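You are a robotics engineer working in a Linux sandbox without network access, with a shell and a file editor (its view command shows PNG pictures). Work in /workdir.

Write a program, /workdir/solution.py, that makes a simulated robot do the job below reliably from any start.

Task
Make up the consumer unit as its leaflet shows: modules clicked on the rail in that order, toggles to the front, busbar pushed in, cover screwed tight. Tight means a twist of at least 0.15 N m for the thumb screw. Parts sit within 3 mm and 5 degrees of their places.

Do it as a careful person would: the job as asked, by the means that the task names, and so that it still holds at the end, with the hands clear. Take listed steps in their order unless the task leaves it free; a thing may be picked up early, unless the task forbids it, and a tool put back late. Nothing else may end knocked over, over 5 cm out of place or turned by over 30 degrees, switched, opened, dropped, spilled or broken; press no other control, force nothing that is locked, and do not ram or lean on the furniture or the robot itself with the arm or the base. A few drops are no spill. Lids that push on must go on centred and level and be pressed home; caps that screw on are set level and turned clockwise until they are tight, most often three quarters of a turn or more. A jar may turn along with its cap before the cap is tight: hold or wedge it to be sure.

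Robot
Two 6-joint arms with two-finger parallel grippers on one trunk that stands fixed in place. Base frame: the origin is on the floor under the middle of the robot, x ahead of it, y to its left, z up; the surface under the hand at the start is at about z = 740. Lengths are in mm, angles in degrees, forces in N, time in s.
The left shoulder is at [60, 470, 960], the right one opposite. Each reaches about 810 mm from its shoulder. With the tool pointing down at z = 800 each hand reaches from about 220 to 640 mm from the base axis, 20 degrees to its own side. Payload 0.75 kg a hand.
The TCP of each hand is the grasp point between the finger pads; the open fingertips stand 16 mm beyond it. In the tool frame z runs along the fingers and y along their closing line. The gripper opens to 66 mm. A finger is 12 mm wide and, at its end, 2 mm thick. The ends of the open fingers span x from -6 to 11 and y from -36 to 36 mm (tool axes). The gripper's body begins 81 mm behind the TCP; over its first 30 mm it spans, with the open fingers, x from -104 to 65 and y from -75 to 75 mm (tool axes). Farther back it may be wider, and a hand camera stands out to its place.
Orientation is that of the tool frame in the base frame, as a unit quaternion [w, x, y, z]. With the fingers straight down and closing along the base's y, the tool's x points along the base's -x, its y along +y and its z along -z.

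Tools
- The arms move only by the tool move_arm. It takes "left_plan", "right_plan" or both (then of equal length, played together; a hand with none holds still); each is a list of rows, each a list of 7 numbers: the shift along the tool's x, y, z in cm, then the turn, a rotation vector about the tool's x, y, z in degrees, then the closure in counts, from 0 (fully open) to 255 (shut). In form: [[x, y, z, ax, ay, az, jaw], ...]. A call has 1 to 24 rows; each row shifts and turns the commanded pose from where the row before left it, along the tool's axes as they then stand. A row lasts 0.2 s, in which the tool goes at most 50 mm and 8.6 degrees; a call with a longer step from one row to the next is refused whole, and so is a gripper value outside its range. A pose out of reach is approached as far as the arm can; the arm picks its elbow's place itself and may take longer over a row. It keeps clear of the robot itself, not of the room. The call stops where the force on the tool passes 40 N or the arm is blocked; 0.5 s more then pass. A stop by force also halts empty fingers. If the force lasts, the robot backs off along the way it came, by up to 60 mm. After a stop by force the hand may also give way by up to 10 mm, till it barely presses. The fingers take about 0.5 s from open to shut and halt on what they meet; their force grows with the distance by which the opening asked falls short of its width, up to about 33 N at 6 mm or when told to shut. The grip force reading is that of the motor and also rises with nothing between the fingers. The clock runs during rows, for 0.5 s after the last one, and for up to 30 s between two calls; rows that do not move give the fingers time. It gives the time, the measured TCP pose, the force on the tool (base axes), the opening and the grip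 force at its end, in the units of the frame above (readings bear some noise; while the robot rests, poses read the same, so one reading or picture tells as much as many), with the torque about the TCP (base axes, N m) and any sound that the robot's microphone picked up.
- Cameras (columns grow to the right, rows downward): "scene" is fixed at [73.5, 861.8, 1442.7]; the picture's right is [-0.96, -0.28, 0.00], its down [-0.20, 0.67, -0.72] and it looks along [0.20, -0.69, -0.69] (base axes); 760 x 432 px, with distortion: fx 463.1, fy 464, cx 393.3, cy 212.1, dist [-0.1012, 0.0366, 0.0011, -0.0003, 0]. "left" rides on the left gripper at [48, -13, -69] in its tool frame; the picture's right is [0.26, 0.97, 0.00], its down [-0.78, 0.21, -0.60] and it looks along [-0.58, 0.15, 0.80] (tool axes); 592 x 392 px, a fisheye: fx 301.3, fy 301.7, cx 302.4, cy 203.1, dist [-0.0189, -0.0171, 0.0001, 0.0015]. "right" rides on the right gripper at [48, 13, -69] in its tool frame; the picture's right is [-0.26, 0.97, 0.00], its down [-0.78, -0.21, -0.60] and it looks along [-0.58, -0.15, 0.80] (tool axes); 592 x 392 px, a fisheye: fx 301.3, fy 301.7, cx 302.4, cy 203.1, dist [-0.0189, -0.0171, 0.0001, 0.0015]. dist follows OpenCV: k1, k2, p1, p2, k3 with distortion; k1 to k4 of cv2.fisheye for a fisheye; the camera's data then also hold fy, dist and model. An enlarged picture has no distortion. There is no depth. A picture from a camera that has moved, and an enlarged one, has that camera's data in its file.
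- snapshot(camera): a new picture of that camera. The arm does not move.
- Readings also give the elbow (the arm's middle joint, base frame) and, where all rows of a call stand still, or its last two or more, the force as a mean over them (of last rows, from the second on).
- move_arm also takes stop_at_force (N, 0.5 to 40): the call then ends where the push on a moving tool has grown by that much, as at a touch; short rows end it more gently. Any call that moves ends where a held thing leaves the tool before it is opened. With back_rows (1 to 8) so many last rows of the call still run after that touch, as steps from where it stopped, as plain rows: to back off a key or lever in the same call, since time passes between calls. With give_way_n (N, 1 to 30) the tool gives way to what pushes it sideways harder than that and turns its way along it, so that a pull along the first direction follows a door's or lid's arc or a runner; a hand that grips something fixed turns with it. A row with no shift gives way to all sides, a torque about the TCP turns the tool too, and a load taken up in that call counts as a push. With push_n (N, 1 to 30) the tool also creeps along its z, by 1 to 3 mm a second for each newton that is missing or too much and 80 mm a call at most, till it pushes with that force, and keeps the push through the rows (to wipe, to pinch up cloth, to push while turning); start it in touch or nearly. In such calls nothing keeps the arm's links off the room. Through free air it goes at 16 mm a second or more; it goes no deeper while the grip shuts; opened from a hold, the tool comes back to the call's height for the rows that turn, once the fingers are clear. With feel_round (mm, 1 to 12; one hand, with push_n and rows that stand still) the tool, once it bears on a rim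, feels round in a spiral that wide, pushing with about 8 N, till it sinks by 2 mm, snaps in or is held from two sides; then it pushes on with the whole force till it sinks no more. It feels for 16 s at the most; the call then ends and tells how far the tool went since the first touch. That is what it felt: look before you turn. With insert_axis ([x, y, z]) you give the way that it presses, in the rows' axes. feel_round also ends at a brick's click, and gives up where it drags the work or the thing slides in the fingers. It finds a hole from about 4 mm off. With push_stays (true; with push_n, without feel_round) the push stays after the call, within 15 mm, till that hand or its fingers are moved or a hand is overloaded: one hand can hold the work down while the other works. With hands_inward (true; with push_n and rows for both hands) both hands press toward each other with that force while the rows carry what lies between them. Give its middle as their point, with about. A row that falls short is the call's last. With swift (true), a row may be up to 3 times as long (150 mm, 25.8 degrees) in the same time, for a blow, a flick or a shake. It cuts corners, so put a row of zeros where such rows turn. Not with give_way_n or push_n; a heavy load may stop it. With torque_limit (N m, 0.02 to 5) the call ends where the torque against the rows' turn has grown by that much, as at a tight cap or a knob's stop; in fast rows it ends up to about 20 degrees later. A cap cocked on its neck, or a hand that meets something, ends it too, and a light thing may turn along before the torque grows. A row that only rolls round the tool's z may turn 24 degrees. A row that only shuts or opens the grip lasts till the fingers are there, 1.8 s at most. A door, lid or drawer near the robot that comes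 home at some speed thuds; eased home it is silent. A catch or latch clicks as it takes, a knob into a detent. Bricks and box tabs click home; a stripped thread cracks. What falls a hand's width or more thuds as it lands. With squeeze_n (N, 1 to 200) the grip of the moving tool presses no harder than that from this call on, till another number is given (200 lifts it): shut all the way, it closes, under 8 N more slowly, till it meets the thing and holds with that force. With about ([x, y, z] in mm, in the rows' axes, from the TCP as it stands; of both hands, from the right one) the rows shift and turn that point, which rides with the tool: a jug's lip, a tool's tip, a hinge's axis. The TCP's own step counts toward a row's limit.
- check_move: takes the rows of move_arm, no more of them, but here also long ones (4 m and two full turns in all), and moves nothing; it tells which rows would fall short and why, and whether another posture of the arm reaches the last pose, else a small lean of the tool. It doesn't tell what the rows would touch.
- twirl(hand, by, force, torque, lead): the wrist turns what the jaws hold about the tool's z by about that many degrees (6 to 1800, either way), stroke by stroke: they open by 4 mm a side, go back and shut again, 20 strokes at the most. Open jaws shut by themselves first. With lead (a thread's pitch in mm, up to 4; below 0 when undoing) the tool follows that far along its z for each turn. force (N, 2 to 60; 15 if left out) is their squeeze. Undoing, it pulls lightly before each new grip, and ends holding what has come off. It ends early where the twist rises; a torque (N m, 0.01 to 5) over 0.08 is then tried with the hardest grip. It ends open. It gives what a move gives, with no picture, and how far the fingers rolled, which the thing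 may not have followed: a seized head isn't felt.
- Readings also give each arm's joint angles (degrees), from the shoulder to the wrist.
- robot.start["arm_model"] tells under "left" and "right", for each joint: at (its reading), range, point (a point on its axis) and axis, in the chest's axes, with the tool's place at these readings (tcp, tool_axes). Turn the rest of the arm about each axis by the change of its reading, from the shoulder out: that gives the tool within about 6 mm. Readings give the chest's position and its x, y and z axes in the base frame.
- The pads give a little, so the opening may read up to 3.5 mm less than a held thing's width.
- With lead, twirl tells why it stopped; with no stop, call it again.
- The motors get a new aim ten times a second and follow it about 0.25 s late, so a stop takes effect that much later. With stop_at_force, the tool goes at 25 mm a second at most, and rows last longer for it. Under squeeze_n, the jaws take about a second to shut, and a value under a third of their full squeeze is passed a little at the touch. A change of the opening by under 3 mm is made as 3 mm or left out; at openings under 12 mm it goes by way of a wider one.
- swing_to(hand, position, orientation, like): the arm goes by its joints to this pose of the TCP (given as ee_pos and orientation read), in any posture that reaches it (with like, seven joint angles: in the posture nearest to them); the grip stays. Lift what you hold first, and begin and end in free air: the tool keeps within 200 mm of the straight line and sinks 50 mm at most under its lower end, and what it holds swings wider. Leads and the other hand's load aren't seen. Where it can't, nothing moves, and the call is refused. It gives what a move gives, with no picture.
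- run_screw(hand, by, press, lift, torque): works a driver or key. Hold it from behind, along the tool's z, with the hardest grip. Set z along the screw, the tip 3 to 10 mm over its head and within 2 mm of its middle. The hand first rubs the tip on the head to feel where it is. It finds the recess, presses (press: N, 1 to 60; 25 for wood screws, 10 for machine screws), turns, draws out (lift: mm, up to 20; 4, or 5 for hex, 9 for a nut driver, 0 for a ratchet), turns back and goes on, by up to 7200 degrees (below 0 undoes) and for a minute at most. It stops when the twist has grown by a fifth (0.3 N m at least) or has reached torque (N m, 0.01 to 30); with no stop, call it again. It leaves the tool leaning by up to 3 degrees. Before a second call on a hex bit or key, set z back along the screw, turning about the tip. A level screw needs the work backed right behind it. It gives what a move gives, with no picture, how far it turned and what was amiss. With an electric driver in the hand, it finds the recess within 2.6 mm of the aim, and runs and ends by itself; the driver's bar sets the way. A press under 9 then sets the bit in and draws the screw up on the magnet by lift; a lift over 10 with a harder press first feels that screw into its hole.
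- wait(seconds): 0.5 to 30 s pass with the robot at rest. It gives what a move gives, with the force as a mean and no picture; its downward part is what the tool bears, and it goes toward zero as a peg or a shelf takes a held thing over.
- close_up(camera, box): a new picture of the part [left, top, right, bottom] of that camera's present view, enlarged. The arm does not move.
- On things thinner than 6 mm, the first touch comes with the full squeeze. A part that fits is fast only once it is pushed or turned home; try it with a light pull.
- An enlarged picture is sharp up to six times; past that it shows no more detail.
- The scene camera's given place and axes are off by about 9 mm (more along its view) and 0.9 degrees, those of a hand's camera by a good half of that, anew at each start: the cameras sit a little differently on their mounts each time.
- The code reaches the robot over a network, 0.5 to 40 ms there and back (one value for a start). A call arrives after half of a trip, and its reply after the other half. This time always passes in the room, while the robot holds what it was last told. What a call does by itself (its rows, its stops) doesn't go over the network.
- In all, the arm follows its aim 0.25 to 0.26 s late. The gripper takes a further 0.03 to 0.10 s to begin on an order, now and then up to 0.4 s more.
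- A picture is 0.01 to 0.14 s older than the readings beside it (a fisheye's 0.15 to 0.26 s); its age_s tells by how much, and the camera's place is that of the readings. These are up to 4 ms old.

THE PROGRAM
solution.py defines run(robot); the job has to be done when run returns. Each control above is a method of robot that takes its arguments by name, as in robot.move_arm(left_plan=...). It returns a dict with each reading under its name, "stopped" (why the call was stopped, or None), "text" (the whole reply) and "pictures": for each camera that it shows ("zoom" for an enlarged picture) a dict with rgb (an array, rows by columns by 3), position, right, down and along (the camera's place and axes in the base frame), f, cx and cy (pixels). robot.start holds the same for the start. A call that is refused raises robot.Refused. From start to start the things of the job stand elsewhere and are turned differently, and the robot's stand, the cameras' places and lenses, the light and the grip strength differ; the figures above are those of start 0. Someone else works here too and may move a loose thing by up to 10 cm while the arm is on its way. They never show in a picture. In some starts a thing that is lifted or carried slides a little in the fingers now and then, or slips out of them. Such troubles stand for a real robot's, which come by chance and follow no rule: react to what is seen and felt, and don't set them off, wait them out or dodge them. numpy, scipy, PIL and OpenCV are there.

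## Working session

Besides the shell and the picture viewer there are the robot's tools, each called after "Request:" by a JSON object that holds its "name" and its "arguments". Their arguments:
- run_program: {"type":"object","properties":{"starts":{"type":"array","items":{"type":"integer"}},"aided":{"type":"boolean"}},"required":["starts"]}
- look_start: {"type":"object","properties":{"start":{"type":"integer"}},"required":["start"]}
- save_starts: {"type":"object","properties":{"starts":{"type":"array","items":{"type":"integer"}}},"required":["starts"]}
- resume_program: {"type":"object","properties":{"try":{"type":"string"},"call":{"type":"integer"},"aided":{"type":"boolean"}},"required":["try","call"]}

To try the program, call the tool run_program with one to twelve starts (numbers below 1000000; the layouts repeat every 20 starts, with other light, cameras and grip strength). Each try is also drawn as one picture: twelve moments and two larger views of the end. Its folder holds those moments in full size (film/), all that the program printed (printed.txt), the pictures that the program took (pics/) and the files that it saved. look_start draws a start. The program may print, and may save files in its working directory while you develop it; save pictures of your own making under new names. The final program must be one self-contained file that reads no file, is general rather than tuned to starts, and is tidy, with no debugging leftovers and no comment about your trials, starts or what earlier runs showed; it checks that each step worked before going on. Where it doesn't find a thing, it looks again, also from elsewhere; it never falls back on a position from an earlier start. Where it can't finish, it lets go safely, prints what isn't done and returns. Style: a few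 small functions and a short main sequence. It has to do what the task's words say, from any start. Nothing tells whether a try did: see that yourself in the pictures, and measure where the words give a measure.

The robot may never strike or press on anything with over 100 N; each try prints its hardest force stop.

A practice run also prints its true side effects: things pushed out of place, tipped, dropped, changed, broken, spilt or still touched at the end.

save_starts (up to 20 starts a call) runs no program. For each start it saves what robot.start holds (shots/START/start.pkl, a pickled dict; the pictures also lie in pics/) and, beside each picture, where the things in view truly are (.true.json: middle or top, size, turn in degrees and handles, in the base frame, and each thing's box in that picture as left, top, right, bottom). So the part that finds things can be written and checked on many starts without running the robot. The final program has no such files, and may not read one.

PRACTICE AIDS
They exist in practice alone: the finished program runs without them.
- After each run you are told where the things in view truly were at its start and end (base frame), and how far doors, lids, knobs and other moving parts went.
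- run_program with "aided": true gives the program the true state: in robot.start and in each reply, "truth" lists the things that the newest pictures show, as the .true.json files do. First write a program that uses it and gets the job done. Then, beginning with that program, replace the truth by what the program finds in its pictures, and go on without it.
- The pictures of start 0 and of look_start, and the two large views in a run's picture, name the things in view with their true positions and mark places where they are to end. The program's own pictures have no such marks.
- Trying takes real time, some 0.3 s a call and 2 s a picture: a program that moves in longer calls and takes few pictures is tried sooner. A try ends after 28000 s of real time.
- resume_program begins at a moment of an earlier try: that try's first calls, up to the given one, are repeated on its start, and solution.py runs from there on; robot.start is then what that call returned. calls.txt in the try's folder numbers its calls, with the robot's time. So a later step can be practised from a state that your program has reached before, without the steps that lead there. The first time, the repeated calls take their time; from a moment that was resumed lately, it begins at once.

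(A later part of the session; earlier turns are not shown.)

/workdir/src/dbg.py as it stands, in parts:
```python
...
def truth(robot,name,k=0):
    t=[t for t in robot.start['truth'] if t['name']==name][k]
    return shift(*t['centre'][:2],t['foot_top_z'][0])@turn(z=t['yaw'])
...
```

```bash
cd /workdir/runs; cat > ../tmp/m1.py <<'E'
import re,glob,sys
import numpy as np
for d in sorted(glob.glob(sys.argv[1]+'_start*')):
    L=open(d+'/dev.log').read().split('\n'); name=None
    for i,l in enumerate(L):
        if l.startswith('STEP'): name=l.split()[4] if 'click' in l else None
        if name and l.startswith(' bear 3') and ' 2.2 ' in l:
            out=[]
            prev=[x for x in L[:i] if x.startswith(' off')][-1]
            v=np.array(re.findall(r'\[([^\]]*)\]',prev)[0].split(),float); out.append('%4.1f %4.1f |'%(v[0],v[1]))
            j=i
            while L[j].startswith((' bear',' press')):
                b=re.findall(r'\[([^\]]*)\]',L[j]); v=np.array(b[-2].split(),float)
                s=L[j].rsplit(']',1)[1].split(); s=s[0] if s and s[0][0].isalpha() else ''
                out.append('%s%5.1f%5.1f%5.1f %s|'%('' if 'bear' in L[j] else 'P',v[0],v[1],v[2],s.replace('snap','S').replace('pop','p'))); j+=1
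            print(d[-2:],'%-6s'%name,*out)
E
python3 ../tmp/m1.py 037 | cut -c1-200
```

```text
21 red     0.3  2.2 |  -1.8  1.2  1.1 |  -2.4 -0.2  0.9 |  -2.5 -0.9  0.3 | P -2.5 -1.0 -0.1 | P -2.9 -0.4 -0.7 S|
21 black  -0.5  1.3 |  -1.1  3.4  4.5 |  -1.6  0.1  2.9 |  -1.9 -0.5 -0.1 | P -1.9 -0.4 -0.3 | P -1.9 -0.5 -0.6 | P -1.9 -0.5 -1.7 S|
21 blue   -0.6  1.7 |  -1.3  0.6  0.3 |  -1.3 -0.8  0.6 |  -1.9 -1.1 -0.2 | P -2.0 -0.9 -0.5 | P -1.7 -1.1 -1.4 S|
21 yellow -0.8  1.7 |  -1.6  0.8  0.3 |  -2.1 -0.7 -0.1 |  -2.1 -1.1 -0.5 | P -2.2 -0.8 -1.2 | P -2.1 -0.6 -1.8 S|
21 blue   -0.6  1.6 |  -1.8  0.8  0.3 |  -1.9 -0.1 -0.3 |  -2.0 -0.6 -0.4 | P -2.3 -0.6 -0.8 | P -2.3 -0.6 -1.8 S|
21 green  -0.5  1.2 |  -1.7  0.6  0.5 |  -1.9 -0.5  0.2 |  -2.5 -0.6 -0.2 | P -2.5 -0.6 -0.6 | P -1.3 -0.2 -1.2 S|
21 yellow -0.8  2.9 |  -1.9  0.2  0.1 |  -2.3 -0.5  0.0 |  -2.7 -0.9 -0.6 | P -2.8 -1.0 -0.9 | P -2.4 -0.8 -1.7 S|
21 green  -0.6  0.6 |  -1.5  0.9  0.5 |  -2.0 -0.3 -0.1 |  -1.9 -0.7 -0.2 | P -2.1 -0.6 -0.5 | P -2.3 -0.9 -1.2 S|
21 blank  -0.7  2.7 |  -1.2  0.6  2.8 |  -2.5 -1.9  2.8 p|  -2.2 -1.4  2.3 pS|
22 red    -0.2  1.4 |  -1.0  2.1  5.4 |  -2.2 -1.9  3.9 |  -1.8 -1.4  0.7 | P -1.9 -1.2  0.5 | P -1.9 -1.0  0.1 | P -1.8 -1.0 -0.4 S|
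22 black  -0.8  3.4 |  -1.9  0.4  1.2 |  -2.4 -0.5  1.5 |  -2.5 -1.1  0.8 | P -2.5 -0.8  0.0 | P -2.5 -0.5 -0.2 | P -2.3 -0.9 -1.1 S|
22 blue   -1.0  0.5 |  -2.6 -1.1  0.3 |  -2.3 -0.9  0.7 |  -2.4 -1.1  0.6 | P -2.5 -1.1  0.4 | P -2.6 -1.3 -0.9 S|
22 yellow -0.7  3.2 |  -1.6  2.2  5.4 |  -1.4 -2.3  3.9 |  -1.5 -1.3  0.2 | P -1.6 -1.2 -0.0 | P -1.8 -1.3 -0.8 S|
22 blue   -0.6  3.0 |  -1.9  0.7  0.8 |  -2.6 -0.6 -0.1 |  -2.4 -0.4 -0.2 | P -1.7  0.2 -0.6 S|
22 green  -0.4  1.3 |  -1.1 -0.2  0.8 |  -1.6 -1.3  0.3 |  -1.9 -1.5  0.2 | P -2.2 -1.4 -0.0 | P -1.3 -0.6 -0.3 S|
22 yellow -0.7  4.7 |  -1.7  0.4  0.6 |  -1.9 -0.7  0.6 |  -1.9 -1.3 -0.1 | P -1.9 -1.1 -0.2 | P -2.0 -1.1 -0.4 | P -2.0 -1.0 -1.1 S|
22 green  -0.7  2.3 |  -2.1  0.5  1.1 |  -2.4 -0.8  1.9 p|  -2.2 -1.0  0.2 pS|
22 blank  -0.9  3.2 |  -1.9  0.8  3.7 |  -2.5 -4.0  3.2 |  -1.9 -3.7  3.6 | P -1.9 -3.4  3.7 | P -1.8 -3.5  3.6 | P -1.7 -3.5  3.5 | P -1.7 -3.4  3.4 | P -1.7 -3.3  3.4 |
22 blank  -1.2  3.1 |  -1.3  2.5  4.1 |  -1.9 -0.5  3.6 |  -1.9 -0.2  2.5 | P -1.9 -0.2  2.4 | P -1.1  0.6 -0.7 S|
23 red     0.2  2.3 |  -1.7  2.9  5.3 |  -2.6 -1.0  2.6 |  -2.0 -1.2  0.7 | P -1.7 -0.7  0.3 | P -1.8 -0.5 -0.5 S|
23 black  -0.9  3.1 |  -1.5  0.3  1.5 |  -1.9 -1.2  1.8 |  -2.0 -1.5  1.3 | P -2.0 -1.5  1.1 | P -2.0 -1.3  1.0 | P -1.7 -0.5  0.4 S|
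23 blue   -1.0  2.2 |  -1.9 -0.3  1.1 |  -2.2 -1.6  1.7 |  -2.3 -2.0  0.4 | P -2.4 -1.8  0.2 | P -2.6 -1.8  0.1 | P -2.7 -1.6 -0.8 S|
23 yellow -0.8  2.4 |  -1.3  0.5  4.1 |  -1.1 -1.9  2.6 |  -1.5 -1.6  0.1 | P -1.7 -1.6 -0.1 | P -1.6 -1.3 -0.8 S|
23 blue   -0.7  3.9 |  -1.8  2.0  4.9 |  -2.0 -1.6  2.6 |  -2.0 -2.0  0.1 | P -2.3 -1.7 -0.2 | P -2.5 -1.5 -0.1 S|
23 green  -0.8  3.2 |  -1.8  0.5  3.8 |  -2.1 -1.3  2.1 |  -2.4 -1.6  0.1 | P -2.3 -1.4 -0.2 | P -2.6 -1.2 -0.3 | P -2.5 -1.8 -1.2 S|
23 yellow -0.5  1.5 |  -1.9 -0.7  0.9 |  -2.0 -1.5  1.4 |  -2.3 -1.7  0.3 | P -2.5 -1.6  0.1 | P -2.1 -1.2 -0.7 S|
23 green  -0.7  2.2 |  -1.4 -0.1  1.2 |  -1.7 -1.1  1.1 |  -2.0 -1.6  0.4 | P -2.4 -1.5  0.2 | P -2.1 -1.2 -0.6 S|
23 blank  -0.5  3.9 |  -1.4  1.4  4.2 |  -1.6 -2.8  3.1 |  -1.8 -2.1  2.3 | P -1.8 -2.0  2.2 | P -1.9 -1.9  2.1 | P -2.6 -2.2 -1.8 S|
26 red     0.8  1.9 |  -1.2  3.4  5.2 |  -1.7  0.3  2.4 |  -2.3  0.2  0.7 | P -2.1  0.0  0.4 | P -2.3  0.1  0.3 | P -2.3 -0.0 -0.9 S|
26 black  -0.9  2.5 |  -1.9  0.8  0.9 |  -2.2 -0.3  0.3 |  -2.6 -0.6  0.3 | P -2.6 -0.8  0.2 | P -3.0 -0.3 -0.2 | P -2.9 -0.5 -1.3 S|
26 blue   -0.8  2.2 |  -2.1  1.4  3.5 |  -2.4 -0.2  0.6 |  -2.8 -0.7 -0.2 | P -2.5 -0.1 -1.1 S|
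26 yellow -1.0  3.7 |  -2.6  1.1  0.6 |  -3.0  0.2  0.1 |  -3.2  0.1  0.1 | P -3.2  0.0 -0.1 | P -3.2 -0.1 -0.3 | P -2.7  0.3 -1.2 S|
26 blue   -0.4  1.5 |  -1.4  0.7  0.5 |  -1.9 -0.5 -0.2 |  -2.1 -0.4 -0.0 | P -2.5 -0.2 -0.3 | P -1.6 -0.2 -1.3 S|
26 green  -0.9  1.8 |  -1.4  0.4  1.3 |  -1.8 -0.6  0.6 |  -2.4 -1.0  0.2 | P -2.5 -1.1 -0.1 | P -2.6 -1.0 -0.2 | P -2.3 -0.5 -1.1 S|
26 yellow -0.8  0.7 |  -3.3 -0.2 -0.2 |  -2.9 -0.7  0.0 p|  -2.7 -0.6 -0.1 pS|
26 green  -1.3  1.2 |  -2.2  0.7  0.6 |  -2.8 -0.1 -0.2 |  -2.8 -0.2 -0.1 | P -2.2  0.4 -0.3 | P -1.5  0.8 -0.6 S|
26 blank  -0.5  1.0 |  -3.0  1.4  3.1 |  -2.8 -0.5  3.0 p|  -2.8 -0.7  2.5 pS|
29 red     1.3  3.0 |  -0.5 -0.2  1.1 |  -0.7 -1.9  1.2 |  -0.5 -1.9  0.3 | P -0.5 -1.9  0.1 | P  0.0 -1.2  0.1 | P -0.4 -1.5 -0.8 S|
29 black  -0.8  3.6 |  -2.1 -0.3  1.4 |  -2.6 -1.5  1.4 |  -2.8 -1.8  0.5 | P -2.8 -1.6  0.3 | P -2.6 -1.2 -0.3 S|
29 blue   -1.0  2.4 |  -2.1 -0.6  0.7 |  -2.2 -1.9  0.2 |  -2.2 -2.1  0.2 | P -2.2 -2.0 -1.1 S|
29 yellow -0.6  3.1 |  -2.2 -0.7  0.6 |  -2.8 -2.1  0.6 p|  -2.7 -2.1 -0.1 pS|
29 blue   -1.2  2.9 |  -1.5 -0.6  0.9 |  -2.1 -2.0 -0.0 |  -2.1 -2.0  0.3 | P -2.2 -1.8  0.1 | P -1.7 -1.8 -0.7 S|
29 green  -0.3  1.0 |  -1.3 -0.8  1.8 |  -1.5 -1.7  1.1 |  -1.9 -1.9 -0.2 | P -1.2 -0.8 -0.5 S|
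29 yellow -0.9  2.4 |  -1.4 -0.2  3.6 |  -2.9 -1.4  2.3 p|  -2.1 -1.8  0.0 pS|
29 green  -1.3  2.8 |  -1.4 -0.7  0.3 |  -1.3 -1.5 -1.6 S|  -1.9 -2.0 -1.8 S|
29 blank  -0.5  1.9 |  -1.4  1.4  3.9 |  -2.2 -6.0  2.3 |  -1.4 -2.8  1.7 | P -1.7 -2.5  1.6 | P -2.1 -2.2 -0.1 | P -1.5 -1.6 -2.3 S|
30 red    -0.4  4.6 |  -0.8  0.1  0.8 |  -1.0 -1.5  1.0 |  -1.3 -1.6  0.4 | P -1.4 -1.5  0.1 | P -1.5 -1.5 -0.2 | P -1.1 -1.1 -0.9 S|
30 black  -0.7  3.0 |  -0.9 -0.1  1.1 |  -1.3 -1.3  1.3 p|  -1.6 -2.1  0.2 pS|
30 blue   -1.4  2.5 |  -0.9  2.4  4.4 |  -1.1 -1.5  2.2 |  -1.0 -1.1 -0.6 | P -0.9 -0.9 -1.0 | P -1.2 -1.2 -1.9 S|
30 yellow -0.6  3.4 |  -1.6  0.0  0.1 |  -1.5 -1.2 -0.4 |  -1.7 -1.4 -0.6 | P -1.9 -1.5 -1.0 | P -1.1 -0.8 -1.6 S|
30 blue   -0.8  2.0 |  -0.9 -0.4  0.5 |  -0.9 -1.7 -0.2 |  -1.1 -2.2 -0.5 | P -0.7 -1.9 -0.8 | P -1.1 -1.9 -1.5 S|
30 green  -0.7  2.4 |  -0.2  0.5  3.4 |  -0.5 -1.2  0.4 |  -0.9 -1.7 -0.2 | P -1.1 -1.4 -0.4 | P -0.6 -1.3 -1.2 S|
30 yellow -0.9  1.6 |  -1.1 -0.1 -0.1 |  -1.1 -0.8 -0.3 |  -1.3 -1.3 -0.8 | P -1.6 -1.1 -1.1 | P -1.8 -1.2 -2.0 S|
30 green  -0.7  3.0 |  -1.6  0.1  1.5 |  -1.1 -0.8  0.6 |  -1.6 -1.3  0.6 | P -1.8 -1.1  0.4 | P -1.9 -1.0  0.3 | P -1.6 -1.1 -0.8 S|
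30 blank  -0.6  2.3 |  -1.6 -0.7  1.9 |  -1.8 -2.5  2.4 p|  -2.2 -3.6  2.8 pS|
31 red     0.4  2.2 |  -0.8  0.4  0.9 |  -2.0 -0.8  1.6 |  -1.5 -1.3  0.4 | P -1.5 -0.9  0.3 | P -1.8 -0.5  0.1 | P -1.8 -0.5 -0.3 S|
31 black  -0.9  0.6 |  -1.1  0.2  1.3 |  -1.8 -1.0  0.2 |  -1.7 -1.1  0.5 | P -1.4 -0.8  0.5 | P -1.6 -1.2 -0.5 S|
31 blue   -1.0  1.5 |  -1.6  1.0  0.3 |  -2.3 -0.8 -0.7 |  -2.2 -0.8 -0.5 | P -2.1 -0.4 -0.6 | P -1.8 -0.8 -1.5 S|
31 yellow -1.0  1.7 |  -1.6 -0.3  0.5 |  -2.5 -1.1  0.2 |  -2.6 -1.4 -0.1 | P -2.5 -1.3 -0.4 | P -1.6 -0.4 -0.4 S|
31 blue   -0.7  2.8 |  -1.6  0.1  0.6 |  -1.9 -1.3 -0.3 |  -2.3 -1.3 -0.1 | P -2.2 -1.1 -0.2 | P -1.8 -1.0 -0.7 S|
31 green  -0.8  0.6 |  -1.3  0.8  3.6 |  -2.2 -0.8  0.1 |  -2.1 -1.3 -0.1 | P -2.1 -1.0 -0.2 | P -1.9 -0.6 -1.4 S|
31 yellow -0.7  2.9 |  -2.0  0.7  0.6 |  -3.3 -0.4 -0.1 p|  -2.6 -1.2 -0.1 pS|
31 green  -1.4  1.2 |  -1.8  0.2  0.3 |  -2.8 -0.8 -1.1 |  -2.3 -0.8 -0.4 | P -2.4 -0.5 -0.5 | P -2.2 -0.4 -1.6 S|
31 blank  -0.6  1.5 |  -1.1  1.6  3.7 |  -3.6 -1.9  2.0 p|  -3.0 -1.3  1.8 pS|
33 red     0.9  2.0 |  -1.1 -0.6  0.6 |  -1.4 -2.1  2.0 |  -1.3 -2.5  0.3 | P -1.3 -2.7  0.0 | P -1.2 -2.3  0.0 | P -1.4 -2.2 -0.1 | P -1.6 -2.6 -1.0 S|
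33 black  -0.9  3.4 |  -2.1 -0.3  0.8 |  -2.1 -1.7  1.7 |  -2.1 -2.5  0.3 | P -2.0 -2.4  0.1 | P -2.2 -1.7  0.0 | P -2.5 -1.6 -0.0 | P -2.3 -1.6 -0.8 S|
33 blue   -1.0  2.1 |  -1.2 -1.1  0.7 |  -1.7 -2.3  0.1 |  -1.7 -2.9 -0.1 | P -1.9 -2.5 -0.3 | P -1.8 -2.4 -1.4 S|
33 yellow -0.8  4.3 |  -1.8 -0.6  0.6 |  -2.0 -1.9  0.2 |  -2.0 -2.3 -0.1 | P -2.2 -2.0 -0.3 | P -1.9 -1.7 -0.8 S|
33 blue   -0.8  4.4 |  -1.6 -1.0  0.5 |  -1.9 -1.7  0.3 |  -1.9 -2.6 -0.2 | P -2.1 -2.4 -0.5 | P -2.3 -2.0 -0.3 | P -2.1 -1.8 -1.2 S|
33 green  -0.8  2.4 |  -1.2  2.2  5.0 |  -1.2 -2.4  3.1 |  -1.6 -2.2  0.0 | P -1.9 -1.9 -0.2 | P -1.7 -1.8 -1.2 S|
33 yellow -1.0  2.5 |  -1.6  1.7  4.7 |  -1.6 -1.4  2.2 |  -1.8 -1.9 -0.3 | P -2.0 -1.6 -0.6 | P -1.8 -1.3 -1.2 S|
33 green  -0.6  1.9 |  -1.5  0.5  3.6 |  -1.4 -1.8  0.5 |  -1.8 -2.3 -0.1 | P -1.8 -1.8 -0.1 | P -1.9 -1.9 -0.2 | P -1.8 -1.9 -1.2 S|
33 blank  -0.3  3.4 |  -1.5 -0.1  2.6 |  -2.2 -2.1  1.8 p|  -2.3 -2.2  1.9 pS|
34 red     1.7  3.6 |  -2.2 -0.0  0.6 |  -2.5 -1.6  1.8 |  -2.4 -1.9 -0.3 | P -2.2 -1.5 -0.6 | P -2.2 -1.0 -0.8 | P -2.5 -1.4 -1.8 S|
34 black   0.2  2.1 |  -2.1 -1.4  1.1 |  -1.7 -1.5  1.1 |  -2.4 -1.9  0.2 | P -1.4 -1.2 -0.4 S|
34 blue   -0.9  2.9 |  -2.5  0.5  3.7 |  -2.6 -1.6  2.1 |  -2.7 -1.8  0.1 | P -2.7 -1.4 -0.0 | P -3.1 -1.8 -1.5 S|
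34 yellow -0.9  2.3 |  -2.1 -0.6  0.3 |  -2.6 -1.6 -0.0 |  -2.2 -1.8 -0.8 | P -2.2 -1.5 -1.2 | P -2.5 -1.6 -2.1 S|
34 blue   -0.7  2.8 |  -2.2 -1.0  0.5 |  -2.8 -1.5  0.3 p|  -3.4 -1.8 -0.2 p| P -3.2 -1.7 -0.6 pS|
34 green  -1.2  2.2 |  -2.2 -0.7  0.5 |  -2.6 -1.6  0.6 |  -2.7 -1.7 -0.0 | P -2.9 -1.5 -0.3 | P -2.5 -1.9 -1.4 S|
34 yellow -0.8  2.1 |  -1.9  0.1  0.5 |  -2.2 -1.5  0.5 |  -2.4 -1.8 -0.2 | P -1.9 -1.5 -0.2 | P -1.8 -1.5 -1.0 S|
34 green  -0.8  2.3 |  -1.7 -1.1  0.6 |  -2.3 -1.8 -0.2 p|  -2.2 -2.0 -0.1 pS|
34 blank  -0.9  3.6 |  -2.6  1.4  3.6 |  -3.0 -6.0  3.0 |  -2.4 -1.7  2.1 | P -2.5 -1.2  0.4 | P -1.5 -0.5 -1.7 S|
38 red    -1.1  2.2 |  -0.5  1.1  1.5 |  -1.5 -0.3  0.7 |  -1.6 -0.5  0.5 | P -1.4 -0.4  0.5 | P -1.4 -0.3  0.5 | P -1.4  0.3  0.0 S|
38 black  -0.7  2.4 |  -0.9  0.8  0.9 |  -2.0 -0.4  0.2 p|  -2.1 -0.6 -0.0 pS|
38 blue   -1.2  1.2 |  -1.5  0.6  0.4 |  -2.1 -0.5 -0.4 |  -1.8 -1.0 -0.2 | P -0.9  0.2 -0.6 S|
38 yellow -0.6  2.7 |  -1.0  1.1  0.4 |  -2.7 -0.4 -0.4 p|  -2.9 -0.0 -0.3 p| P -1.9 -0.4 -1.8 pS|
38 blue   -0.8  3.1 |  -0.6  3.5  4.5 |  -0.7 -0.3  2.5 |  -1.2 -0.3 -0.3 | P -1.5  0.3 -0.6 | P -1.0  0.4 -1.5 S|
38 green  -0.6  2.5 |  -1.2  1.3  0.7 |  -1.8  0.1 -0.6 |  -2.2 -0.5 -0.2 | P -1.9 -0.5 -0.4 | P -1.3  0.1 -1.4 S|
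```

```bash
cd /workdir/runs; grep -ho "'heard': '[^']*'" 03*/calls.log | sort | uniq -c; python3 - <<'E'
import json,glob
for d in sorted(glob.glob('037_start*')):
    L=[json.loads(l) for l in open(d+'/truth.log')]
    import re
    ck=dict((int(a),int(b)) for a,b in re.findall(r'CHECKPOINT (\d+) call (\d+)',open(d+'/dev.log').read()))
    c=ck.get(10,max(ck.values()))
    best=max([r for r in L if c<=r[0]<c+40],key=lambda r:len(r[2]))
    u=[t for t in best[2] if t['name']=='consumer unit'][0]
    print(d,best[0],[(t['name'].split()[0],t['foot_top_z'][0]-763,t['tilt']) for t in best[2] if t['name'].split()[-1] in('switch','breaker','module')])
E
```

```text
     15 'heard': 'pop'
      1 'heard': 'pop, pop'
    162 'heard': 'snap'
      1 'heard': 'snap, snap'
037_start21 393 [('red', 0.0, 0), ('black', 0.0, 0), ('blue', 0.0, 0), ('yellow', 0.0, 0), ('blue', 0.0, 0), ('green', 0.0, 0), ('yellow', 0.0, 0), ('green', 0.0, 0), ('blank', 4.0, 1)]
037_start22 432 [('red', 0.0, 0), ('black', 0.0, 0), ('blue', 0.0, 0), ('yellow', 0.0, 0), ('blue', 0.0, 0), ('green', 0.0, 0), ('yellow', 0.0, 0), ('green', 1.0, 0), ('blank', 0.0, 1)]
037_start23 311 [('red', 0.0, 0), ('black', 0.0, 0), ('blue', 0.0, 0), ('yellow', 0.0, 0), ('blue', 0.0, 0), ('green', 0.0, 0), ('yellow', 0.0, 0), ('green', 0.0, 0), ('blank', 0.0, 1)]
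037_start26 468 [('red', 0.0, 0), ('black', 0.0, 0), ('blue', 0.0, 0), ('yellow', 0.0, 0), ('blue', 0.0, 0), ('green', 0.0, 0), ('yellow', 1.0, 0), ('green', 0.0, 0), ('blank', 6.0, 0)]
037_start29 436 [('red', 0.0, 0), ('black', 0.0, 0), ('blue', 0.0, 0), ('yellow', 1.0, 0), ('blue', 0.0, 0), ('green', 0.0, 0), ('yellow', 1.0, 0), ('green', 0.0, 0), ('blank', 0.0, 0)]
037_start30 824 [('red', 0.0, 0), ('black', 1.0, 0), ('blue', 0.0, 0), ('yellow', 0.0, 0), ('blue', 0.0, 0), ('green', 0.0, 0), ('yellow', 0.0, 0), ('green', 0.0, 0), ('blank', -4.0, 9)]
037_start31 414 [('red', 0.0, 0), ('black', 0.0, 0), ('blue', 0.0, 0), ('yellow', 0.0, 0), ('blue', 0.0, 0), ('green', 0.0, 0), ('yellow', 1.0, 0), ('green', 0.0, 0), ('blank', 3.0, 1)]
037_start33 374 [('red', 0.0, 0), ('black', 0.0, 0), ('blue', 0.0, 0), ('yellow', 0.0, 0), ('blue', 0.0, 0), ('green', 0.0, 0), ('yellow', 0.0, 0), ('green', 0.0, 0), ('blank', 4.0, 1)]
037_start34 476 [('red', 0.0, 0), ('black', 0.0, 0), ('blue', 0.0, 0), ('yellow', 0.0, 0), ('blue', 1.0, 0), ('green', 0.0, 0), ('yellow', 0.0, 0), ('green', 1.0, 0), ('blank', 0.0, 0)]
037_start38 356 [('red', 0.0, 0), ('black', 1.0, 0), ('blue', 0.0, 0), ('yellow', -12.0, 48), ('blue', 0.0, 0), ('green', 0.0, 0), ('yellow', 0.0, 0), ('green', -14.0, 0), ('blank', -13.0, 21)]
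```

```bash
cd /workdir/runs; for d in 037_start{21,22,23,26}; do echo == $d; awk '/^ cover /,/XXXX/' $d/dev.log | grep -E '^( cover| bear| press| settled| knob|STEP|TROUBLE|TAKE|  grip vs|  held|  refind unit)' | cut -c1-150 | sed 's/popsnap//; s/snap//' | head -75; done
```

```text
== 037_start21
 cover [-0.06 -2.7   1.16 -0.55 -0.98  0.47]
STEP 12 stand the right screw
TAKE screw left [501.23 198.57 752.35   0.    -0.   152.94] tool z [ 0.  0. -1.] (22.6, 36, 0.0, True) t 855.0
  held screw 0.84 [ 0.63  0.09  0.5  -0.16  0.05  0.75] w 21.6 117
  grip vs plan [-1.53 -0.07  0.31  0.16  0.12  0.75]
  held screw 0.86 [-0.02  0.07  0.   -0.11 -0.1   0.66] w 21.6 118
  refind unit 0.88 [ 0.69  0.2   1.6  -0.3   0.53  0.  ] 119
  held screw 0.86 [ 0.03  0.01 -0.03 -0.05  0.04  0.43] w 21.6 120
  refind unit 0.87 [ 0.15 -0.71  1.01 -0.07 -0.01 -0.05] 121
  held screw 0.87 [-0.   -0.   -0.01  0.   -0.02  0.29] w 21.6 122
  refind unit 0.85 [-0.02 -0.08  0.14  0.04  0.02  0.02] 123
 settled [-0.37  0.27 10.68 -0.15  0.05  0.38]
 bear 2 [0. 0. 0.] [ 1.49  1.16  0.96 -0.   -0.09  0.31] [2.2, -1.0, 5.5]  882.1
 press 8 [-0.27  0.69 -1.53  0.04  0.37 -0.04] [1.7, -0.3, 7.3] 
 bear 0 [-0.23  0.64  7.47] [ 0.57  0.67  6.69  0.05  0.36 -0.1 ] [0.4, -0.3, -8.4]  886.4
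  held screw 0.84 [ 0.54  0.11  0.08 -0.28 -0.29  0.23] w 21.6 124
  refind unit 0.87 [-0.09  0.43 -1.02  0.06 -0.04 -0.07] 125
 settled [ 0.22 -0.64 11.25  0.17  0.03  0.15]
 bear 2 [0. 0. 0.] [-0.3  -0.52 -0.58 -0.34 -0.09 -0.08] [0.2, -2.1, 10.3]  893.7
 press 8 [-0.3  -0.52 -0.59 -0.34 -0.09 -0.19] [-6.0, 6.4, 14.3] 
 bear 0 [-0.35 -0.46  8.41] [-1.84 -1.73  4.6  -0.72  0.17 -0.34] [-0.2, 0.8, -9.2]  898.0
STEP 13 start the right screw
  refind unit 0.82 [-0.42  0.41 -0.17 -0.04  0.04  0.17] 126
 knob [ 84.66 -71.59  56.08   0.31   0.56   1.43]
STEP 14 stand the left screw
TAKE screw left [500.75 144.84 752.35   0.     0.   -43.25] tool z [-0.  0. -1.] (22.6, 36, 0.0, True) t 933.5
  held screw 0.87 [-0.33  0.19 -0.06 -0.4  -0.14  0.04] w 21.6 129
  grip vs plan [ 0.58  0.04 -0.51 -0.4   0.06  0.04]
  held screw 0.80 [ 0.03  0.02  0.03 -0.08  0.02  0.11] w 21.6 130
  refind unit 0.92 [ 0.13  0.49  0.07  0.15 -0.33 -0.41] 131
  held screw 0.80 [ 0.17  0.07 -0.09 -0.15  0.29 -0.16] w 21.6 132
  refind unit 0.90 [ 0.6  -0.58  1.09 -0.03 -0.07  0.03] 133
  held screw 0.81 [-0.11 -0.02  0.08  0.05 -0.17  0.01] w 21.6 134
  refind unit 0.90 [ 0.06  0.21 -0.32 -0.11  0.01  0.01] 135
 settled [ 0.04 -0.13 10.81  0.49 -0.09 -0.3 ]
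 bear 2 [0. 0. 0.] [-0.53 -0.63  2.05  0.12 -0.12 -0.04] [-5.3, 1.8, 19.9]  958.0
 press 8 [-0.59 -0.77  1.8   0.07 -0.09 -0.02] [-7.9, 5.2, 13.8] 
 bear 0 [-0.45 -0.94 10.64] [-1.89 -4.33  6.88 -0.6  -0.09  0.05] [1.5, 1.5, -10.6]  962.3
STEP 15 tighten the left screw
  refind unit 0.81 [ 0.51  0.25 -0.55 -0.11  0.02 -0.05] 136
 knob [-84.57 -71.59  57.31  -0.37  -0.26   0.4 ]
  refind unit 0.80 [-3.12 -1.01 -1.78  0.51  0.36  0.15] 138
 knob [-85.43 -71.63  51.31  -0.14  -0.42  -0.64]
STEP 16 tighten the right screw
  refind unit 0.82 [0.53 0.76 0.2  0.02 0.12 0.25] 140
 knob [ 84.43 -71.53  56.99   0.42   0.3   -0.51]
  refind unit 0.83 [-1.04  0.98 -0.69 -0.03 -0.05 -0.67] 142
 knob [ 85.02 -71.86  52.19  -0.22  -0.     0.39]
== 037_start22
 cover [-0.34 -0.43 -0.53 -0.42 -0.15  0.3 ]
STEP 12 stand the right screw
TAKE screw left [479.8   51.05 749.45   0.    -0.   133.21] tool z [ 0.18 -0.19 -0.97] (22.6, 36, 1.0, True) t 984.2
  held screw 0.86 [-1.15  0.13 -0.51 -0.18  0.35 -0.03] w 21.6 123
  grip vs plan [ 0.46  0.03 -1.73  0.17  0.65 -0.08]
  held screw 0.86 [ 0.   -0.02  0.03  0.01  0.08 -0.28] w 21.6 124
  refind unit 0.94 [ 1.44 -0.13 -0.63  0.02  0.1  -0.28] 125
  held screw 0.85 [ 0.01 -0.05 -0.09  0.04 -0.08 -0.11] w 21.6 126
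  refind unit 0.91 [ 0.86 -0.8   2.08 -0.01  0.    0.14] 127
  held screw 0.84 [-0.01 -0.02  0.    0.02 -0.04 -0.03] w 21.6 128
  refind unit 0.89 [ 0.13  0.07 -0.13 -0.01 -0.04 -0.07] 129
 settled [ 0.25 -0.13 11.16 -0.02 -0.01 -0.08]
 bear 2 [0. 0. 0.] [ 2.06 -0.53  3.32  0.14 -0.39 -0.15] [-0.1, 1.4, 13.0]  1010.3
 press 8 [ 1.79 -1.1   1.5  -0.05 -0.31  0.58] [-2.2, 3.4, 7.6] 
 bear 0 [ 1.85 -1.25 10.45] [ 2.08 -2.    9.96 -0.13 -0.01  0.39] [-0.5, 1.9, -9.3]  1014.7
  held screw 0.84 [ 2.13  0.01 -0.65 -0.14 -0.32 -0.4 ] w 21.4 130
  refind unit 0.91 [-1.33  0.44 -0.71  0.1   0.08 -0.01] 131
 settled [-0.99 -0.46 10.57  0.01  0.27  0.03]
 bear 2 [0. 0. 0.] [-0.48 -1.69  2.33 -0.33  0.23 -0.06] [-0.7, 1.2, 15.5]  1024.7
 press 8 [-0.65 -1.56  2.07 -0.32  0.27  0.02] [-3.6, 4.5, 15.5] 
 bear 0 [-1.34 -2.06 10.89] [-1.9  -1.86 11.03 -0.04  0.25  0.13] [6.0, -8.3, -6.7]  1029.1
  held screw 0.88 [-0.89  0.1   0.28 -0.21 -1.06 -0.14] w 21.4 132
  refind unit 0.90 [-0.16  0.17 -0.09 -0.05  0.03 -0.09] 133
 settled [ 1.33  0.99 10.7  -0.13  0.21 -0.04]
 bear 2 [1.2 1.2 0. ] [ 1.75  1.27  4.07 -0.06  0.08 -0.02] [-1.7, -0.9, 12.9]  1036.7
TROUBLE the left arm was stopped: stopped in row 2 (left hand): the force on the tool passed its limit at 40 N (the readings are from after the stop);
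  held screw 0.88 [ 0.97  0.03 -0.16 -0.2  -0.8  -0.25] w 21.4 134
  refind unit 0.94 [ 0.11 -0.37 -0.45 -0.1  -0.11 -0.02] 135
  held screw 0.88 [ 0.03  0.02 -0.04 -0.1   0.08 -0.3 ] w 21.4 136
  refind unit 0.90 [ 1.33 -0.11  1.12  0.09 -0.04  0.24] 137
  held screw 0.89 [ 0.01  0.01  0.03 -0.08  0.03 -0.34] w 21.4 138
  refind unit 0.90 [-0.71 -0.34  0.17 -0.02  0.05 -0.09] 139
 settled [ 0.1   0.75 12.57  0.15 -0.33 -0.1 ]
 bear 2 [0. 0. 0.] [ 0.7  -0.57  1.45 -0.11 -0.16 -0.09] [-3.0, 6.6, 10.7]  1052.2
 press 8 [ 0.66 -0.6   1.42 -0.13 -0.16 -0.03] [-4.5, 4.8, 11.6] 
 bear 0 [ 0.75 -0.89 10.28] [ 0.79 -1.9  11.69  0.05 -0.24  0.12] [0.9, -1.1, -7.4]  1056.6
  held screw 0.86 [ 0.83  0.08 -0.19 -0.04 -0.13  0.47] w 21.6 140
  refind unit 0.90 [-0.21  0.32 -0.5   0.03  0.03  0.05] 141
 settled [ 1.55  0.62 12.4   0.   -0.21  0.25]
 bear 2 [0. 0. 0.] [-0.68 -1.33  1.85 -0.2  -0.16  0.37] [-1.1, -3.4, 17.2]  1066.9
 press 8 [-0.64 -1.52  1.68 -0.17 -0.12  0.29] [-7.5, 10.1, 11.9] 
 bear 0 [-1.11 -1.79 10.32] [-2.76 -2.22  9.87 -0.08  0.07 -0.17] [-0.2, -0.3, -8.2]  1071.3
  held screw 0.86 [-1.01  0.    0.33 -0.14 -0.5  -0.02] w 21.4 142
  refind unit 0.89 [ 0.28 -0.48  0.16 -0.03 -0.06 -0.01] 143
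 settled [ 0.92  1.74 10.69  0.02  0.17  0.13]
 bear 2 [1.2 1.2 0. ] [ 0.61 -0.13  2.06 -0.19  0.1   0.07] [0.4, 0.9, 14.5]  1078.9
 press 8 [ 0.61 -0.13  1.92 -0.2   0.11  0.06] [0.0, -0.9, 18.8] 
 bear 0 [ 0.6  -0.14 10.9 ] [-0.15 -0.66 10.5  -0.03 -0.04  0.13] [0.0, 1.2, -8.5]  1083.3
  held screw 0.85 [ 0.69 -0.08 -0.03  0.09 -0.62 -0.36] w 21.4 144
  refind unit 0.89 [ 0.4   1.51 -0.59  0.1   0.11  0.13] 145
 settled [-2.5  -1.57  9.78 -0.1   0.11  0.06]
 bear 2 [-1.2 -1.2  0. ] [-0.63 -0.58  7.79  0.36 -0.57 -0.2 ] [-0.2, 1.4, 16.0]  1093.2
  held screw 0.73 [ 0.32  0.3   0.63 -0.11  1.89  0.09] w 21.4 146
  refind unit 0.90 [-0.13 -0.76  0.25  0.01 -0.18 -0.1 ] 147
 settled [ 1.38 -0.73 11.43 -0.03  0.11  0.08]
 bear 2 [ 1.2 -1.2  0. ] [ 1.86 -0.13  1.48 -0.03  0.07  0.05] [0.9, -3.6, 12.2]  1102.8
 press 8 [ 1.83 -0.15  1.38 -0.03  0.08  0.05] [-6.6, 7.8, 13.6] 
 bear 0 [ 1.78 -0.22 10.33] [ 1.9   0.83  9.07 -0.21 -0.08 -0.16] [-0.7, 1.3, -8.2]  1107.2
  held screw 0.86 [ 0.7  -0.52 -0.95  0.37 -0.71 -0.96] w 21.4 148
  refind unit 0.90 [ 0.16 -1.05  0.75 -0.09  0.07  0.03] 149
 settled [-0.84  1.43 11.21 -0.01  0.01  0.17]
 bear 2 [-1.2  1.2  0. ] [-0.6  -1.22  1.65  0.06 -0.02  0.05] [-0.4, -1.0, 15.6]  1115.4
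 press 8 [-0.5  -1.32  1.55  0.04 -0.07  0.08] [-3.9, 3.7, 15.8] 
 bear 0 [-0.47 -1.54 10.41] [-0.97 -1.77 11.01  0.19 -0.35  0.38] [1.2, -2.7, -7.7]  1119.8
TROUBLE the screw did not catch in its post 1121.1
  held screw 0.90 [-0.4   0.14  0.53 -0.03 -0.34  0.26] w 21.4 150
  refind unit 0.93 [-0.22  0.54 -1.17 -0.17 -0.07 -0.16] 151
  held screw 0.87 [-0.01 -0.06 -0.06  0.13 -0.06  0.18] w 21.4 152
  refind unit 0.89 [ 0.94 -0.21  1.13  0.11 -0.06  0.19] 153
  held screw 0.88 [0.05 0.03 0.07 0.04 0.17 0.27] w 21.4 154
  refind unit 0.89 [-0.23 -0.22 -0.13  0.    0.21 -0.14] 155
 settled [ 1.25  1.29 13.21  0.29 -0.29  0.34]
 bear 2 [0. 0. 0.] [-0.49 -1.37  1.64 -0.16  0.16 -0.66] [-3.6, 4.5, 9.3]  1136.3
 press 8 [-0.49 -1.37  1.64 -0.16  0.16 -0.66] [-5.5, 7.9, 11.8] 
 bear 0 [-0.52 -1.46 10.57] [-1.23 -2.5  12.47 -0.03  0.   -0.71] [0.2, -2.1, -7.9]  1140.8
== 037_start23
 cover [-0.44 -0.06 -1.42  0.12  0.22 -0.04]
STEP 12 stand the right screw
TAKE screw left [461.73 194.   751.69   0.    -0.   154.2 ] tool z [ 0.  0. -1.] (22.6, 36, 0.0, True) t 664.1
  held screw 0.91 [-0.8  -0.1  -0.42  0.06 -0.73  0.6 ] w 21.7 107
  grip vs plan [ 1.19 -0.08 -2.69 -0.06 -0.98  0.6 ]
  held screw 0.90 [ 0.01  0.01 -0.07 -0.04 -0.11  0.57] w 21.7 108
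  refind unit 0.88 [ 1.38 -0.09  0.22 -0.06 -0.15  0.02] 109
  held screw 0.91 [ 0.03 -0.02 -0.09 -0.   -0.03  1.  ] w 21.7 110
  refind unit 0.87 [ 0.16 -0.84  0.48 -0.12  0.06 -0.07] 111
  held screw 0.91 [-0.02 -0.    0.06  0.03  0.03  0.71] w 21.7 112
  refind unit 0.88 [ 0.11  0.44 -0.16  0.33  0.2  -0.13] 113
 settled [-0.68  0.41 10.98 -0.05  0.08  0.19]
 bear 2 [0. 0. 0.] [ 0.68  0.53  3.14 -0.09  0.13  0.  ] [-0.9, 1.9, 14.4]  689.7
 press 8 [ 0.28 -0.81  1.14 -0.4   0.27 -0.22] [0.5, -3.1, 12.1] 
 bear 0 [ 0.37 -0.92 10.14] [ 0.31 -0.74 10.17  0.07 -0.14 -0.39] [0.9, -0.7, -8.1]  694.1
  held screw 0.89 [ 0.95  0.11 -0.03 -0.31 -0.75  0.31] w 21.3 114
  refind unit 0.88 [-1.34  0.56 -0.94 -0.2  -0.03  0.03] 115
 settled [-0.5  -0.01 11.13 -0.06 -0.13  0.18]
 bear 2 [0. 0. 0.] [ 0.09 -0.46  1.98 -0.04  0.03  0.12] [1.8, -1.9, 21.4]  701.7
 press 8 [ 0.13 -0.47  1.74  0.04  0.01  0.03] [2.5, -2.3, 21.0] 
 bear 0 [ 0.22 -0.58 10.74] [-0.64 -1.75  8.42 -0.14  0.32 -0.12] [1.6, -1.8, -8.4]  706.1
  held screw 0.89 [-0.52  0.06 -0.04 -0.21 -0.24  0.55] w 21.7 116
  refind unit 0.87 [-0.22  0.63  0.41 -0.    0.08 -0.11] 117
 settled [ 0.79  1.79 11.39  0.15  0.21  0.3 ]
 bear 2 [1.2 1.2 0. ] [ 1.11 -0.35  1.42 -0.41  0.16  0.38] [-3.2, 2.4, 18.1]  713.3
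 press 8 [ 1.15 -0.31  1.15 -0.36  0.11  0.34] [-0.4, -2.9, 21.1] 
 bear 0 [ 1.23 -0.51 10.03] [ 0.81 -1.17  7.92 -0.23  0.02  0.31] [-0.6, 1.0, -9.2]  717.6
  held screw 0.90 [ 0.02  0.15  0.04 -0.46 -0.52  0.26] w 21.7 118
  refind unit 0.89 [ 1.   -1.03  0.07  0.02  0.03  0.08] 119
 settled [-1.13 -0.96 11.11  0.07 -0.05 -0.09]
 bear 2 [-1.2 -1.2  0. ] [ 0.53 -0.77  1.29 -0.09 -0.19  0.44] [-0.7, -1.8, 8.8]  725.1
 press 8 [ 0.36 -0.72  1.1  -0.09 -0.15  0.26] [-2.8, -1.0, 11.9] 
 bear 0 [ 0.14 -0.92 10.12] [ 0.3  -0.42  8.83 -0.14  0.01  0.23] [0.8, 0.9, -9.1]  729.5
  held screw 0.91 [ 0.64 -0.01  0.1  -0.11 -0.26  0.  ] w 21.7 120
  refind unit 0.85 [-0.55  0.66  0.03  0.08  0.13  0.07] 121
 settled [ 1.57 -1.18 11.45  0.43 -0.06 -0.09]
 bear 2 [ 1.2 -1.2  0. ] [ 0.84 -1.18  0.99  0.18 -0.07 -0.2 ] [1.1, -0.5, 15.5]  736.5
 press 8 [ 0.92 -1.37  0.89  0.1  -0.15 -0.34] [-4.7, 6.5, 9.3] 
 bear 0 [ 0.92 -1.37  9.88] [-0.62 -3.16  8.43 -0.38  0.04 -0.32] [0.4, -1.7, -7.6]  740.9
  held screw 0.90 [-0.19  0.01 -0.21 -0.09 -0.35  0.  ] w 21.7 122
  refind unit 0.84 [-0.62 -0.8  -0.1  -0.31 -0.43 -0.27] 123
 settled [-1.32  1.97 11.33  0.25 -0.14  0.01]
 bear 2 [-1.2  1.2  0. ] [-0.03  0.7   1.58 -0.1   0.27 -0.08] [3.2, -1.0, 16.9]  750.6
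 press 8 [-0.03  0.7   1.58 -0.1   0.27 -0.08] [-3.4, 3.2, 15.6] 
 bear 0 [ 0.14  0.48 10.58] [ 1.01  0.52  9.11 -0.39  0.4  -0.1 ] [1.9, -1.1, -8.1]  755.0
TROUBLE the screw did not catch in its post 756.3
  held screw 0.92 [-0.24  0.03  0.06  0.01 -0.2  -0.04] w 21.7 124
  refind unit 0.87 [ 0.64  0.03 -0.44  0.27 -0.01  0.09] 125
  held screw 0.90 [ 0.01 -0.02 -0.    0.04  0.01  0.  ] w 21.7 126
  refind unit 0.84 [0.52 0.01 0.76 0.21 0.02 0.  ] 127
  held screw 0.92 [-0.01  0.03  0.06 -0.03  0.03 -0.04] w 21.7 128
  refind unit 0.85 [ 0.14 -0.27  0.   -0.45 -0.05  0.01] 129
 settled [-0.02 -0.01 11.18 -0.31 -0.33 -0.31]
 bear 2 [0. 0. 0.] [ 0.47 -0.24  1.32 -0.22 -0.24  0.13] [-1.2, -2.1, 13.4]  769.6
 press 8 [ 0.47 -0.24  1.22 -0.22 -0.24  0.09] [-2.3, -0.1, 13.2] 
 bear 0 [ 0.55 -0.34 10.13] [-0.24 -1.06  9.53 -0.29 -0.24  0.46] [0.8, 0.4, -9.6]  774.0
  held screw 0.90 [ 0.6  -0.11  0.13  0.   -0.2  -0.41] w 21.7 130
  refind unit 0.81 [-0.74  0.91 -0.6  -0.03 -0.04 -0.04] 131
 settled [-0.28  0.21 11.2  -0.09 -0.12  0.33]
 bear 2 [0. 0. 0.] [ 1.15  0.63  2.04 -0.12 -0.08 -0.35] [1.5, -2.6, 12.5]  784.5
 press 8 [ 1.07  0.59  1.89 -0.07 -0.   -0.5 ] [0.8, -3.5, 13.9] 
 bear 0 [ 1.2   0.44 10.89] [ 3.08  1.52 10.81  0.22 -0.22 -0.27] [1.6, -3.0, -8.5]  788.9
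  held screw 0.87 [ 0.34 -0.05  0.22  0.39 -0.08 -0.55] w 21.7 132
  refind unit 0.85 [ 0.74 -0.75  0.39  0.45  0.11 -0.01] 133
 settled [ 1.13  1.8  10.58  0.2   0.2  -0.23]
 bear 2 [1.2 1.2 0. ] [ 3.78  4.55  6.81  0.71 -0.53 -0.25] [0.0, 1.7, 20.2]  796.9
  held screw 0.88 [ 2.51  0.03 -0.67  0.2   6.19 -1.13] w 21.7 134
  refind unit 0.85 [ 0.03  1.06 -0.42 -0.13  0.01  0.06] 135
 settled [-0.81 -0.55 11.67  0.42 -0.27  0.07]
 bear 2 [-1.2 -1.2  0. ] [ 0.47 -0.68  2.02  0.17 -0.04 -0.02] [-3.4, 1.9, 13.2]  805.5
 press 8 [ 0.48 -0.95  1.75  0.09 -0.03  0.03] [-6.1, 5.7, 12.8] 
 bear 0 [-0.11 -1.73 10.4 ] [-0.22 -2.    7.89 -0.5   0.38 -0.26] [-1.3, 0.3, -9.4]  809.9
  held screw 0.88 [-0.18  0.04  0.19 -0.16 -0.   -0.16] w 21.7 136
  refind unit 0.83 [-0.2  -0.38  0.43 -0.   -0.08  0.05] 137
 settled [ 1.75 -1.2  12.08  0.16 -0.04  0.14]
== 037_start26
 cover [ 0.43 -0.48  1.05 -0.42 -0.99  0.17]
STEP 12 stand the right screw
TAKE screw left [447.01  -2.77 749.98   0.    -0.   136.34] tool z [ 0.19 -0.18 -0.97] (22.6, 36, 1.0, True) t 1014.9
  held screw 0.83 [-1.01  0.1  -0.18 -0.18 -0.32  0.31] w 21.5 125
  grip vs plan [ 0.25 -0.04 -1.21  0.25 -0.35  0.25]
  held screw 0.83 [-0.01  0.04  0.04 -0.04 -0.    0.16] w 21.5 126
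  refind unit 0.88 [ 2.09 -0.83  2.41 -0.25  0.03 -0.1 ] 127
  held screw 0.82 [-0.01  0.01  0.    0.04 -0.03  0.15] w 21.5 128
  refind unit 0.82 [ 0.59 -0.03  1.28  0.18 -0.05 -0.03] 129
  held screw 0.87 [ 0.01 -0.01 -0.03 -0.02 -0.    0.08] w 21.5 130
  refind unit 0.81 [-0.05 -0.59  0.14 -0.34  0.   -0.03] 131
 settled [-0.35  0.2  11.59 -0.01 -0.08 -0.04]
 bear 2 [0. 0. 0.] [ 0.   -1.1  -0.34 -0.24  0.16 -0.03] [2.4, -2.5, 6.6]  1040.5
 press 8 [-0.19 -1.23 -1.24 -0.25  0.16 -0.03] [-1.4, 1.7, 12.5] 
 bear 0 [-0.19 -1.23  7.76] [ 1.   -0.49  7.63  0.08 -0.5   0.08] [0.8, -3.9, -8.0]  1045.0
  held screw 0.84 [ 0.73  0.08 -0.22 -0.17 -0.17  0.31] w 21.5 132
  refind unit 0.81 [-0.77  0.62 -0.65  0.24 -0.02 -0.06] 133
 settled [ 0.21 -0.26 11.87 -0.05 -0.09 -0.08]
 bear 2 [0. 0. 0.] [-0.44 -0.75  0.04 -0.26  0.33 -0.12] [-0.7, -1.5, 14.3]  1053.4
 press 8 [-0.47 -0.8  -0.27 -0.24  0.27 -0.  ] [-0.9, -2.6, 16.7] 
 bear 0 [-0.6  -0.92  8.61] [-0.71 -0.83  8.05 -0.09 -0.04 -0.04] [1.6, -2.8, -7.6]  1057.8
  held screw 0.83 [ 0.07 -0.03  0.08  0.08 -0.49  0.04] w 21.5 134
  refind unit 0.79 [-0.6   0.41 -0.42  0.01  0.06  0.1 ] 135
 settled [ 0.9   0.94 11.24  0.07  0.03 -0.09]
 bear 2 [1.2 1.2 0. ] [-0.06 -0.09  0.15 -0.06  0.33  0.21] [-1.1, -0.7, 16.4]  1068.0
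 press 8 [-0.08 -0.14  0.03 -0.06  0.34  0.21] [-2.1, 4.1, 19.5] 
 bear 0 [-0.13  0.01  9.04] [ 0.47 -0.39  7.64  0.11 -0.1   0.29] [-0.2, -2.5, -8.6]  1072.5
  held screw 0.87 [-0.09 -0.06  0.03  0.2  -0.46  0.03] w 21.5 136
  refind unit 0.82 [ 0.68 -1.26  0.76 -0.02 -0.01 -0.01] 137
 settled [-1.36 -0.36 11.64  0.01  0.05  0.29]
 bear 2 [-1.2 -1.2  0. ] [-2.43 -1.25 -0.38 -0.07  0.28 -0.32] [-1.4, 2.7, 9.8]  1083.3
 press 8 [-2.51 -1.29 -0.66 -0.08  0.31 -0.32] [-3.2, 4.3, 17.4] 
 bear 0 [-2.49 -1.36  8.34] [-1.84 -0.97  7.59  0.07 -0.25 -0.11] [0.2, -0.9, -8.8]  1087.7
  held screw 0.86 [-1.06 -0.04  0.43  0.01 -0.44 -0.16] w 21.5 138
  refind unit 0.83 [ 0.44  1.7  -0.91 -0.03 -0.02 -0.07] 139
 settled [ 0.55 -1.27 10.08 -0.05  0.14  0.33]
 bear 2 [ 1.2 -1.2  0. ] [ 0.87 -1.36  1.25 -0.1   0.45 -0.21] [1.3, -3.0, 4.8]  1097.8
 press 8 [ 0.06 -1.72 -0.33 -0.09  0.38 -0.23] [-0.1, 0.7, 9.1] 
 bear 0 [ 0.09 -1.83  8.66] [-1.16 -2.23  9.06 -0.05  0.28 -0.34] [2.2, -2.5, -9.0]  1102.3
  held screw 0.84 [-0.12 -0.02  0.06  0.01 -0.45 -0.14] w 21.5 140
  refind unit 0.79 [-0.94 -0.21  0.01  0.01  0.1  -0.11] 141
 settled [-0.97  0.93 11.78  0.31 -0.08  0.18]
 bear 2 [-1.2  1.2  0. ] [-0.21 -1.18  0.39 -0.35  0.25 -0.32] [-1.2, -0.4, 9.2]  1109.6
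 press 8 [-0.36 -0.9  -0.17 -0.23  0.19 -0.4 ] [-1.1, -3.0, 14.2] 
 bear 0 [-0.27 -1.24  8.81] [-0.93 -2.57  6.19 -0.37  0.59 -0.73] [-0.8, 2.0, -9.1]  1114.0
TROUBLE the screw did not catch in its post 1115.8
  held screw 0.92 [-1.01  0.06  0.62 -0.04 -1.39  0.12] w 21.5 142
  refind unit 0.90 [-1.2   1.88 -1.09 -0.05 -0.03 -0.38] 143
  held screw 0.89 [ 0.01 -0.04 -0.02  0.05 -0.01  0.11] w 21.5 144
  refind unit 0.85 [ 0.86 -1.25  1.96  0.07 -0.14  0.06] 145
  held screw 0.89 [-0.01  0.06  0.08 -0.04  0.04  0.16] w 21.5 146
  refind unit 0.84 [ 0.19 -0.36 -0.5  -0.1   0.05 -0.13] 147
 settled [ 0.24 -0.27 10.14  0.21  0.08  0.22]
 bear 2 [0. 0. 0.] [-1.02 -2.67 -0.02 -0.25  0.24 -0.43] [-0.7, -1.7, 8.9]  1128.5
 press 8 [-0.89 -2.63 -0.1  -0.33  0.16 -0.38] [-4.0, 6.1, 14.7] 
 bear 0 [-0.92 -2.64  8.89] [ 1.38 -1.33 10.81  0.16 -0.97 -0.21] [3.3, -9.4, -7.4]  1133.0
  held screw 0.90 [-0.13  0.11  0.07 -0.17 -0.29  0.22] w 21.5 148
  refind unit 0.86 [-0.62  1.51 -0.56  0.17  0.03  0.11] 149
 settled [-0.97 -1.36 10.2  -0.26  0.24 -0.06]
 bear 2 [0. 0. 0.] [-0.14 -1.8   0.82 -0.07  0.21 -0.17] [-0.3, 0.9, 11.2]  1143.5
 press 8 [-0.14 -1.8   0.7  -0.07  0.22 -0.17] [-1.3, 0.9, 14.1] 
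 bear 0 [-0.22 -1.81  9.59] [-0.87 -1.96  7.42  0.14  0.17 -0.06] [-0.8, 1.0, -9.6]  1148.0
  held screw 0.91 [-0.16 -0.02  0.22  0.07 -0.32  0.08] w 21.5 150
  refind unit 0.81 [-0.31 -0.67  0.4  -0.05 -0.02 -0.14] 151
 settled [ 1.62  1.12 11.29  0.16 -0.25 -0.03]
 bear 2 [1.2 1.2 0. ] [-1.22 -1.41  0.32 -0.29  0.49 -0.17] [-3.3, 4.1, 7.7]  1157.9
 press 8 [-1.17 -1.51  0.23 -0.19  0.52 -0.2 ] [-5.3, 9.2, 13.7] 
 bear 0 [-1.21 -1.59  9.18] [-2.8  -2.68  9.94 -0.05  0.32 -0.07] [6.2, -16.0, -2.9]  1162.3
  held screw 0.89 [-0.62 -0.01  0.35  0.04 -0.57  0.14] w 21.5 152
  refind unit 0.86 [-0.54  0.77 -0.4  -0.21  0.1  -0.04] 153
 settled [ 0.02 -0.84 12.87  0.08 -0.42 -0.27]
 bear 2 [-1.2 -1.2  0. ] [-0.64 -1.16  0.63 -0.1  -0.11 -0.07] [0.7, -4.4, 7.6]  1173.2
 press 8 [-0.56 -1.17  0.32  0.09 -0.13  0.02] [0.0, -2.3, 12.4] 
 bear 0 [-0.56 -1.17  9.32] [-0.83 -1.36  8.83  0.08 -0.16  0.08] [-0.8, 0.8, -9.4]  1177.6
  held screw 0.87 [-0.62  0.01  0.64 -0.08  0.17  0.09] w 21.5 154
```

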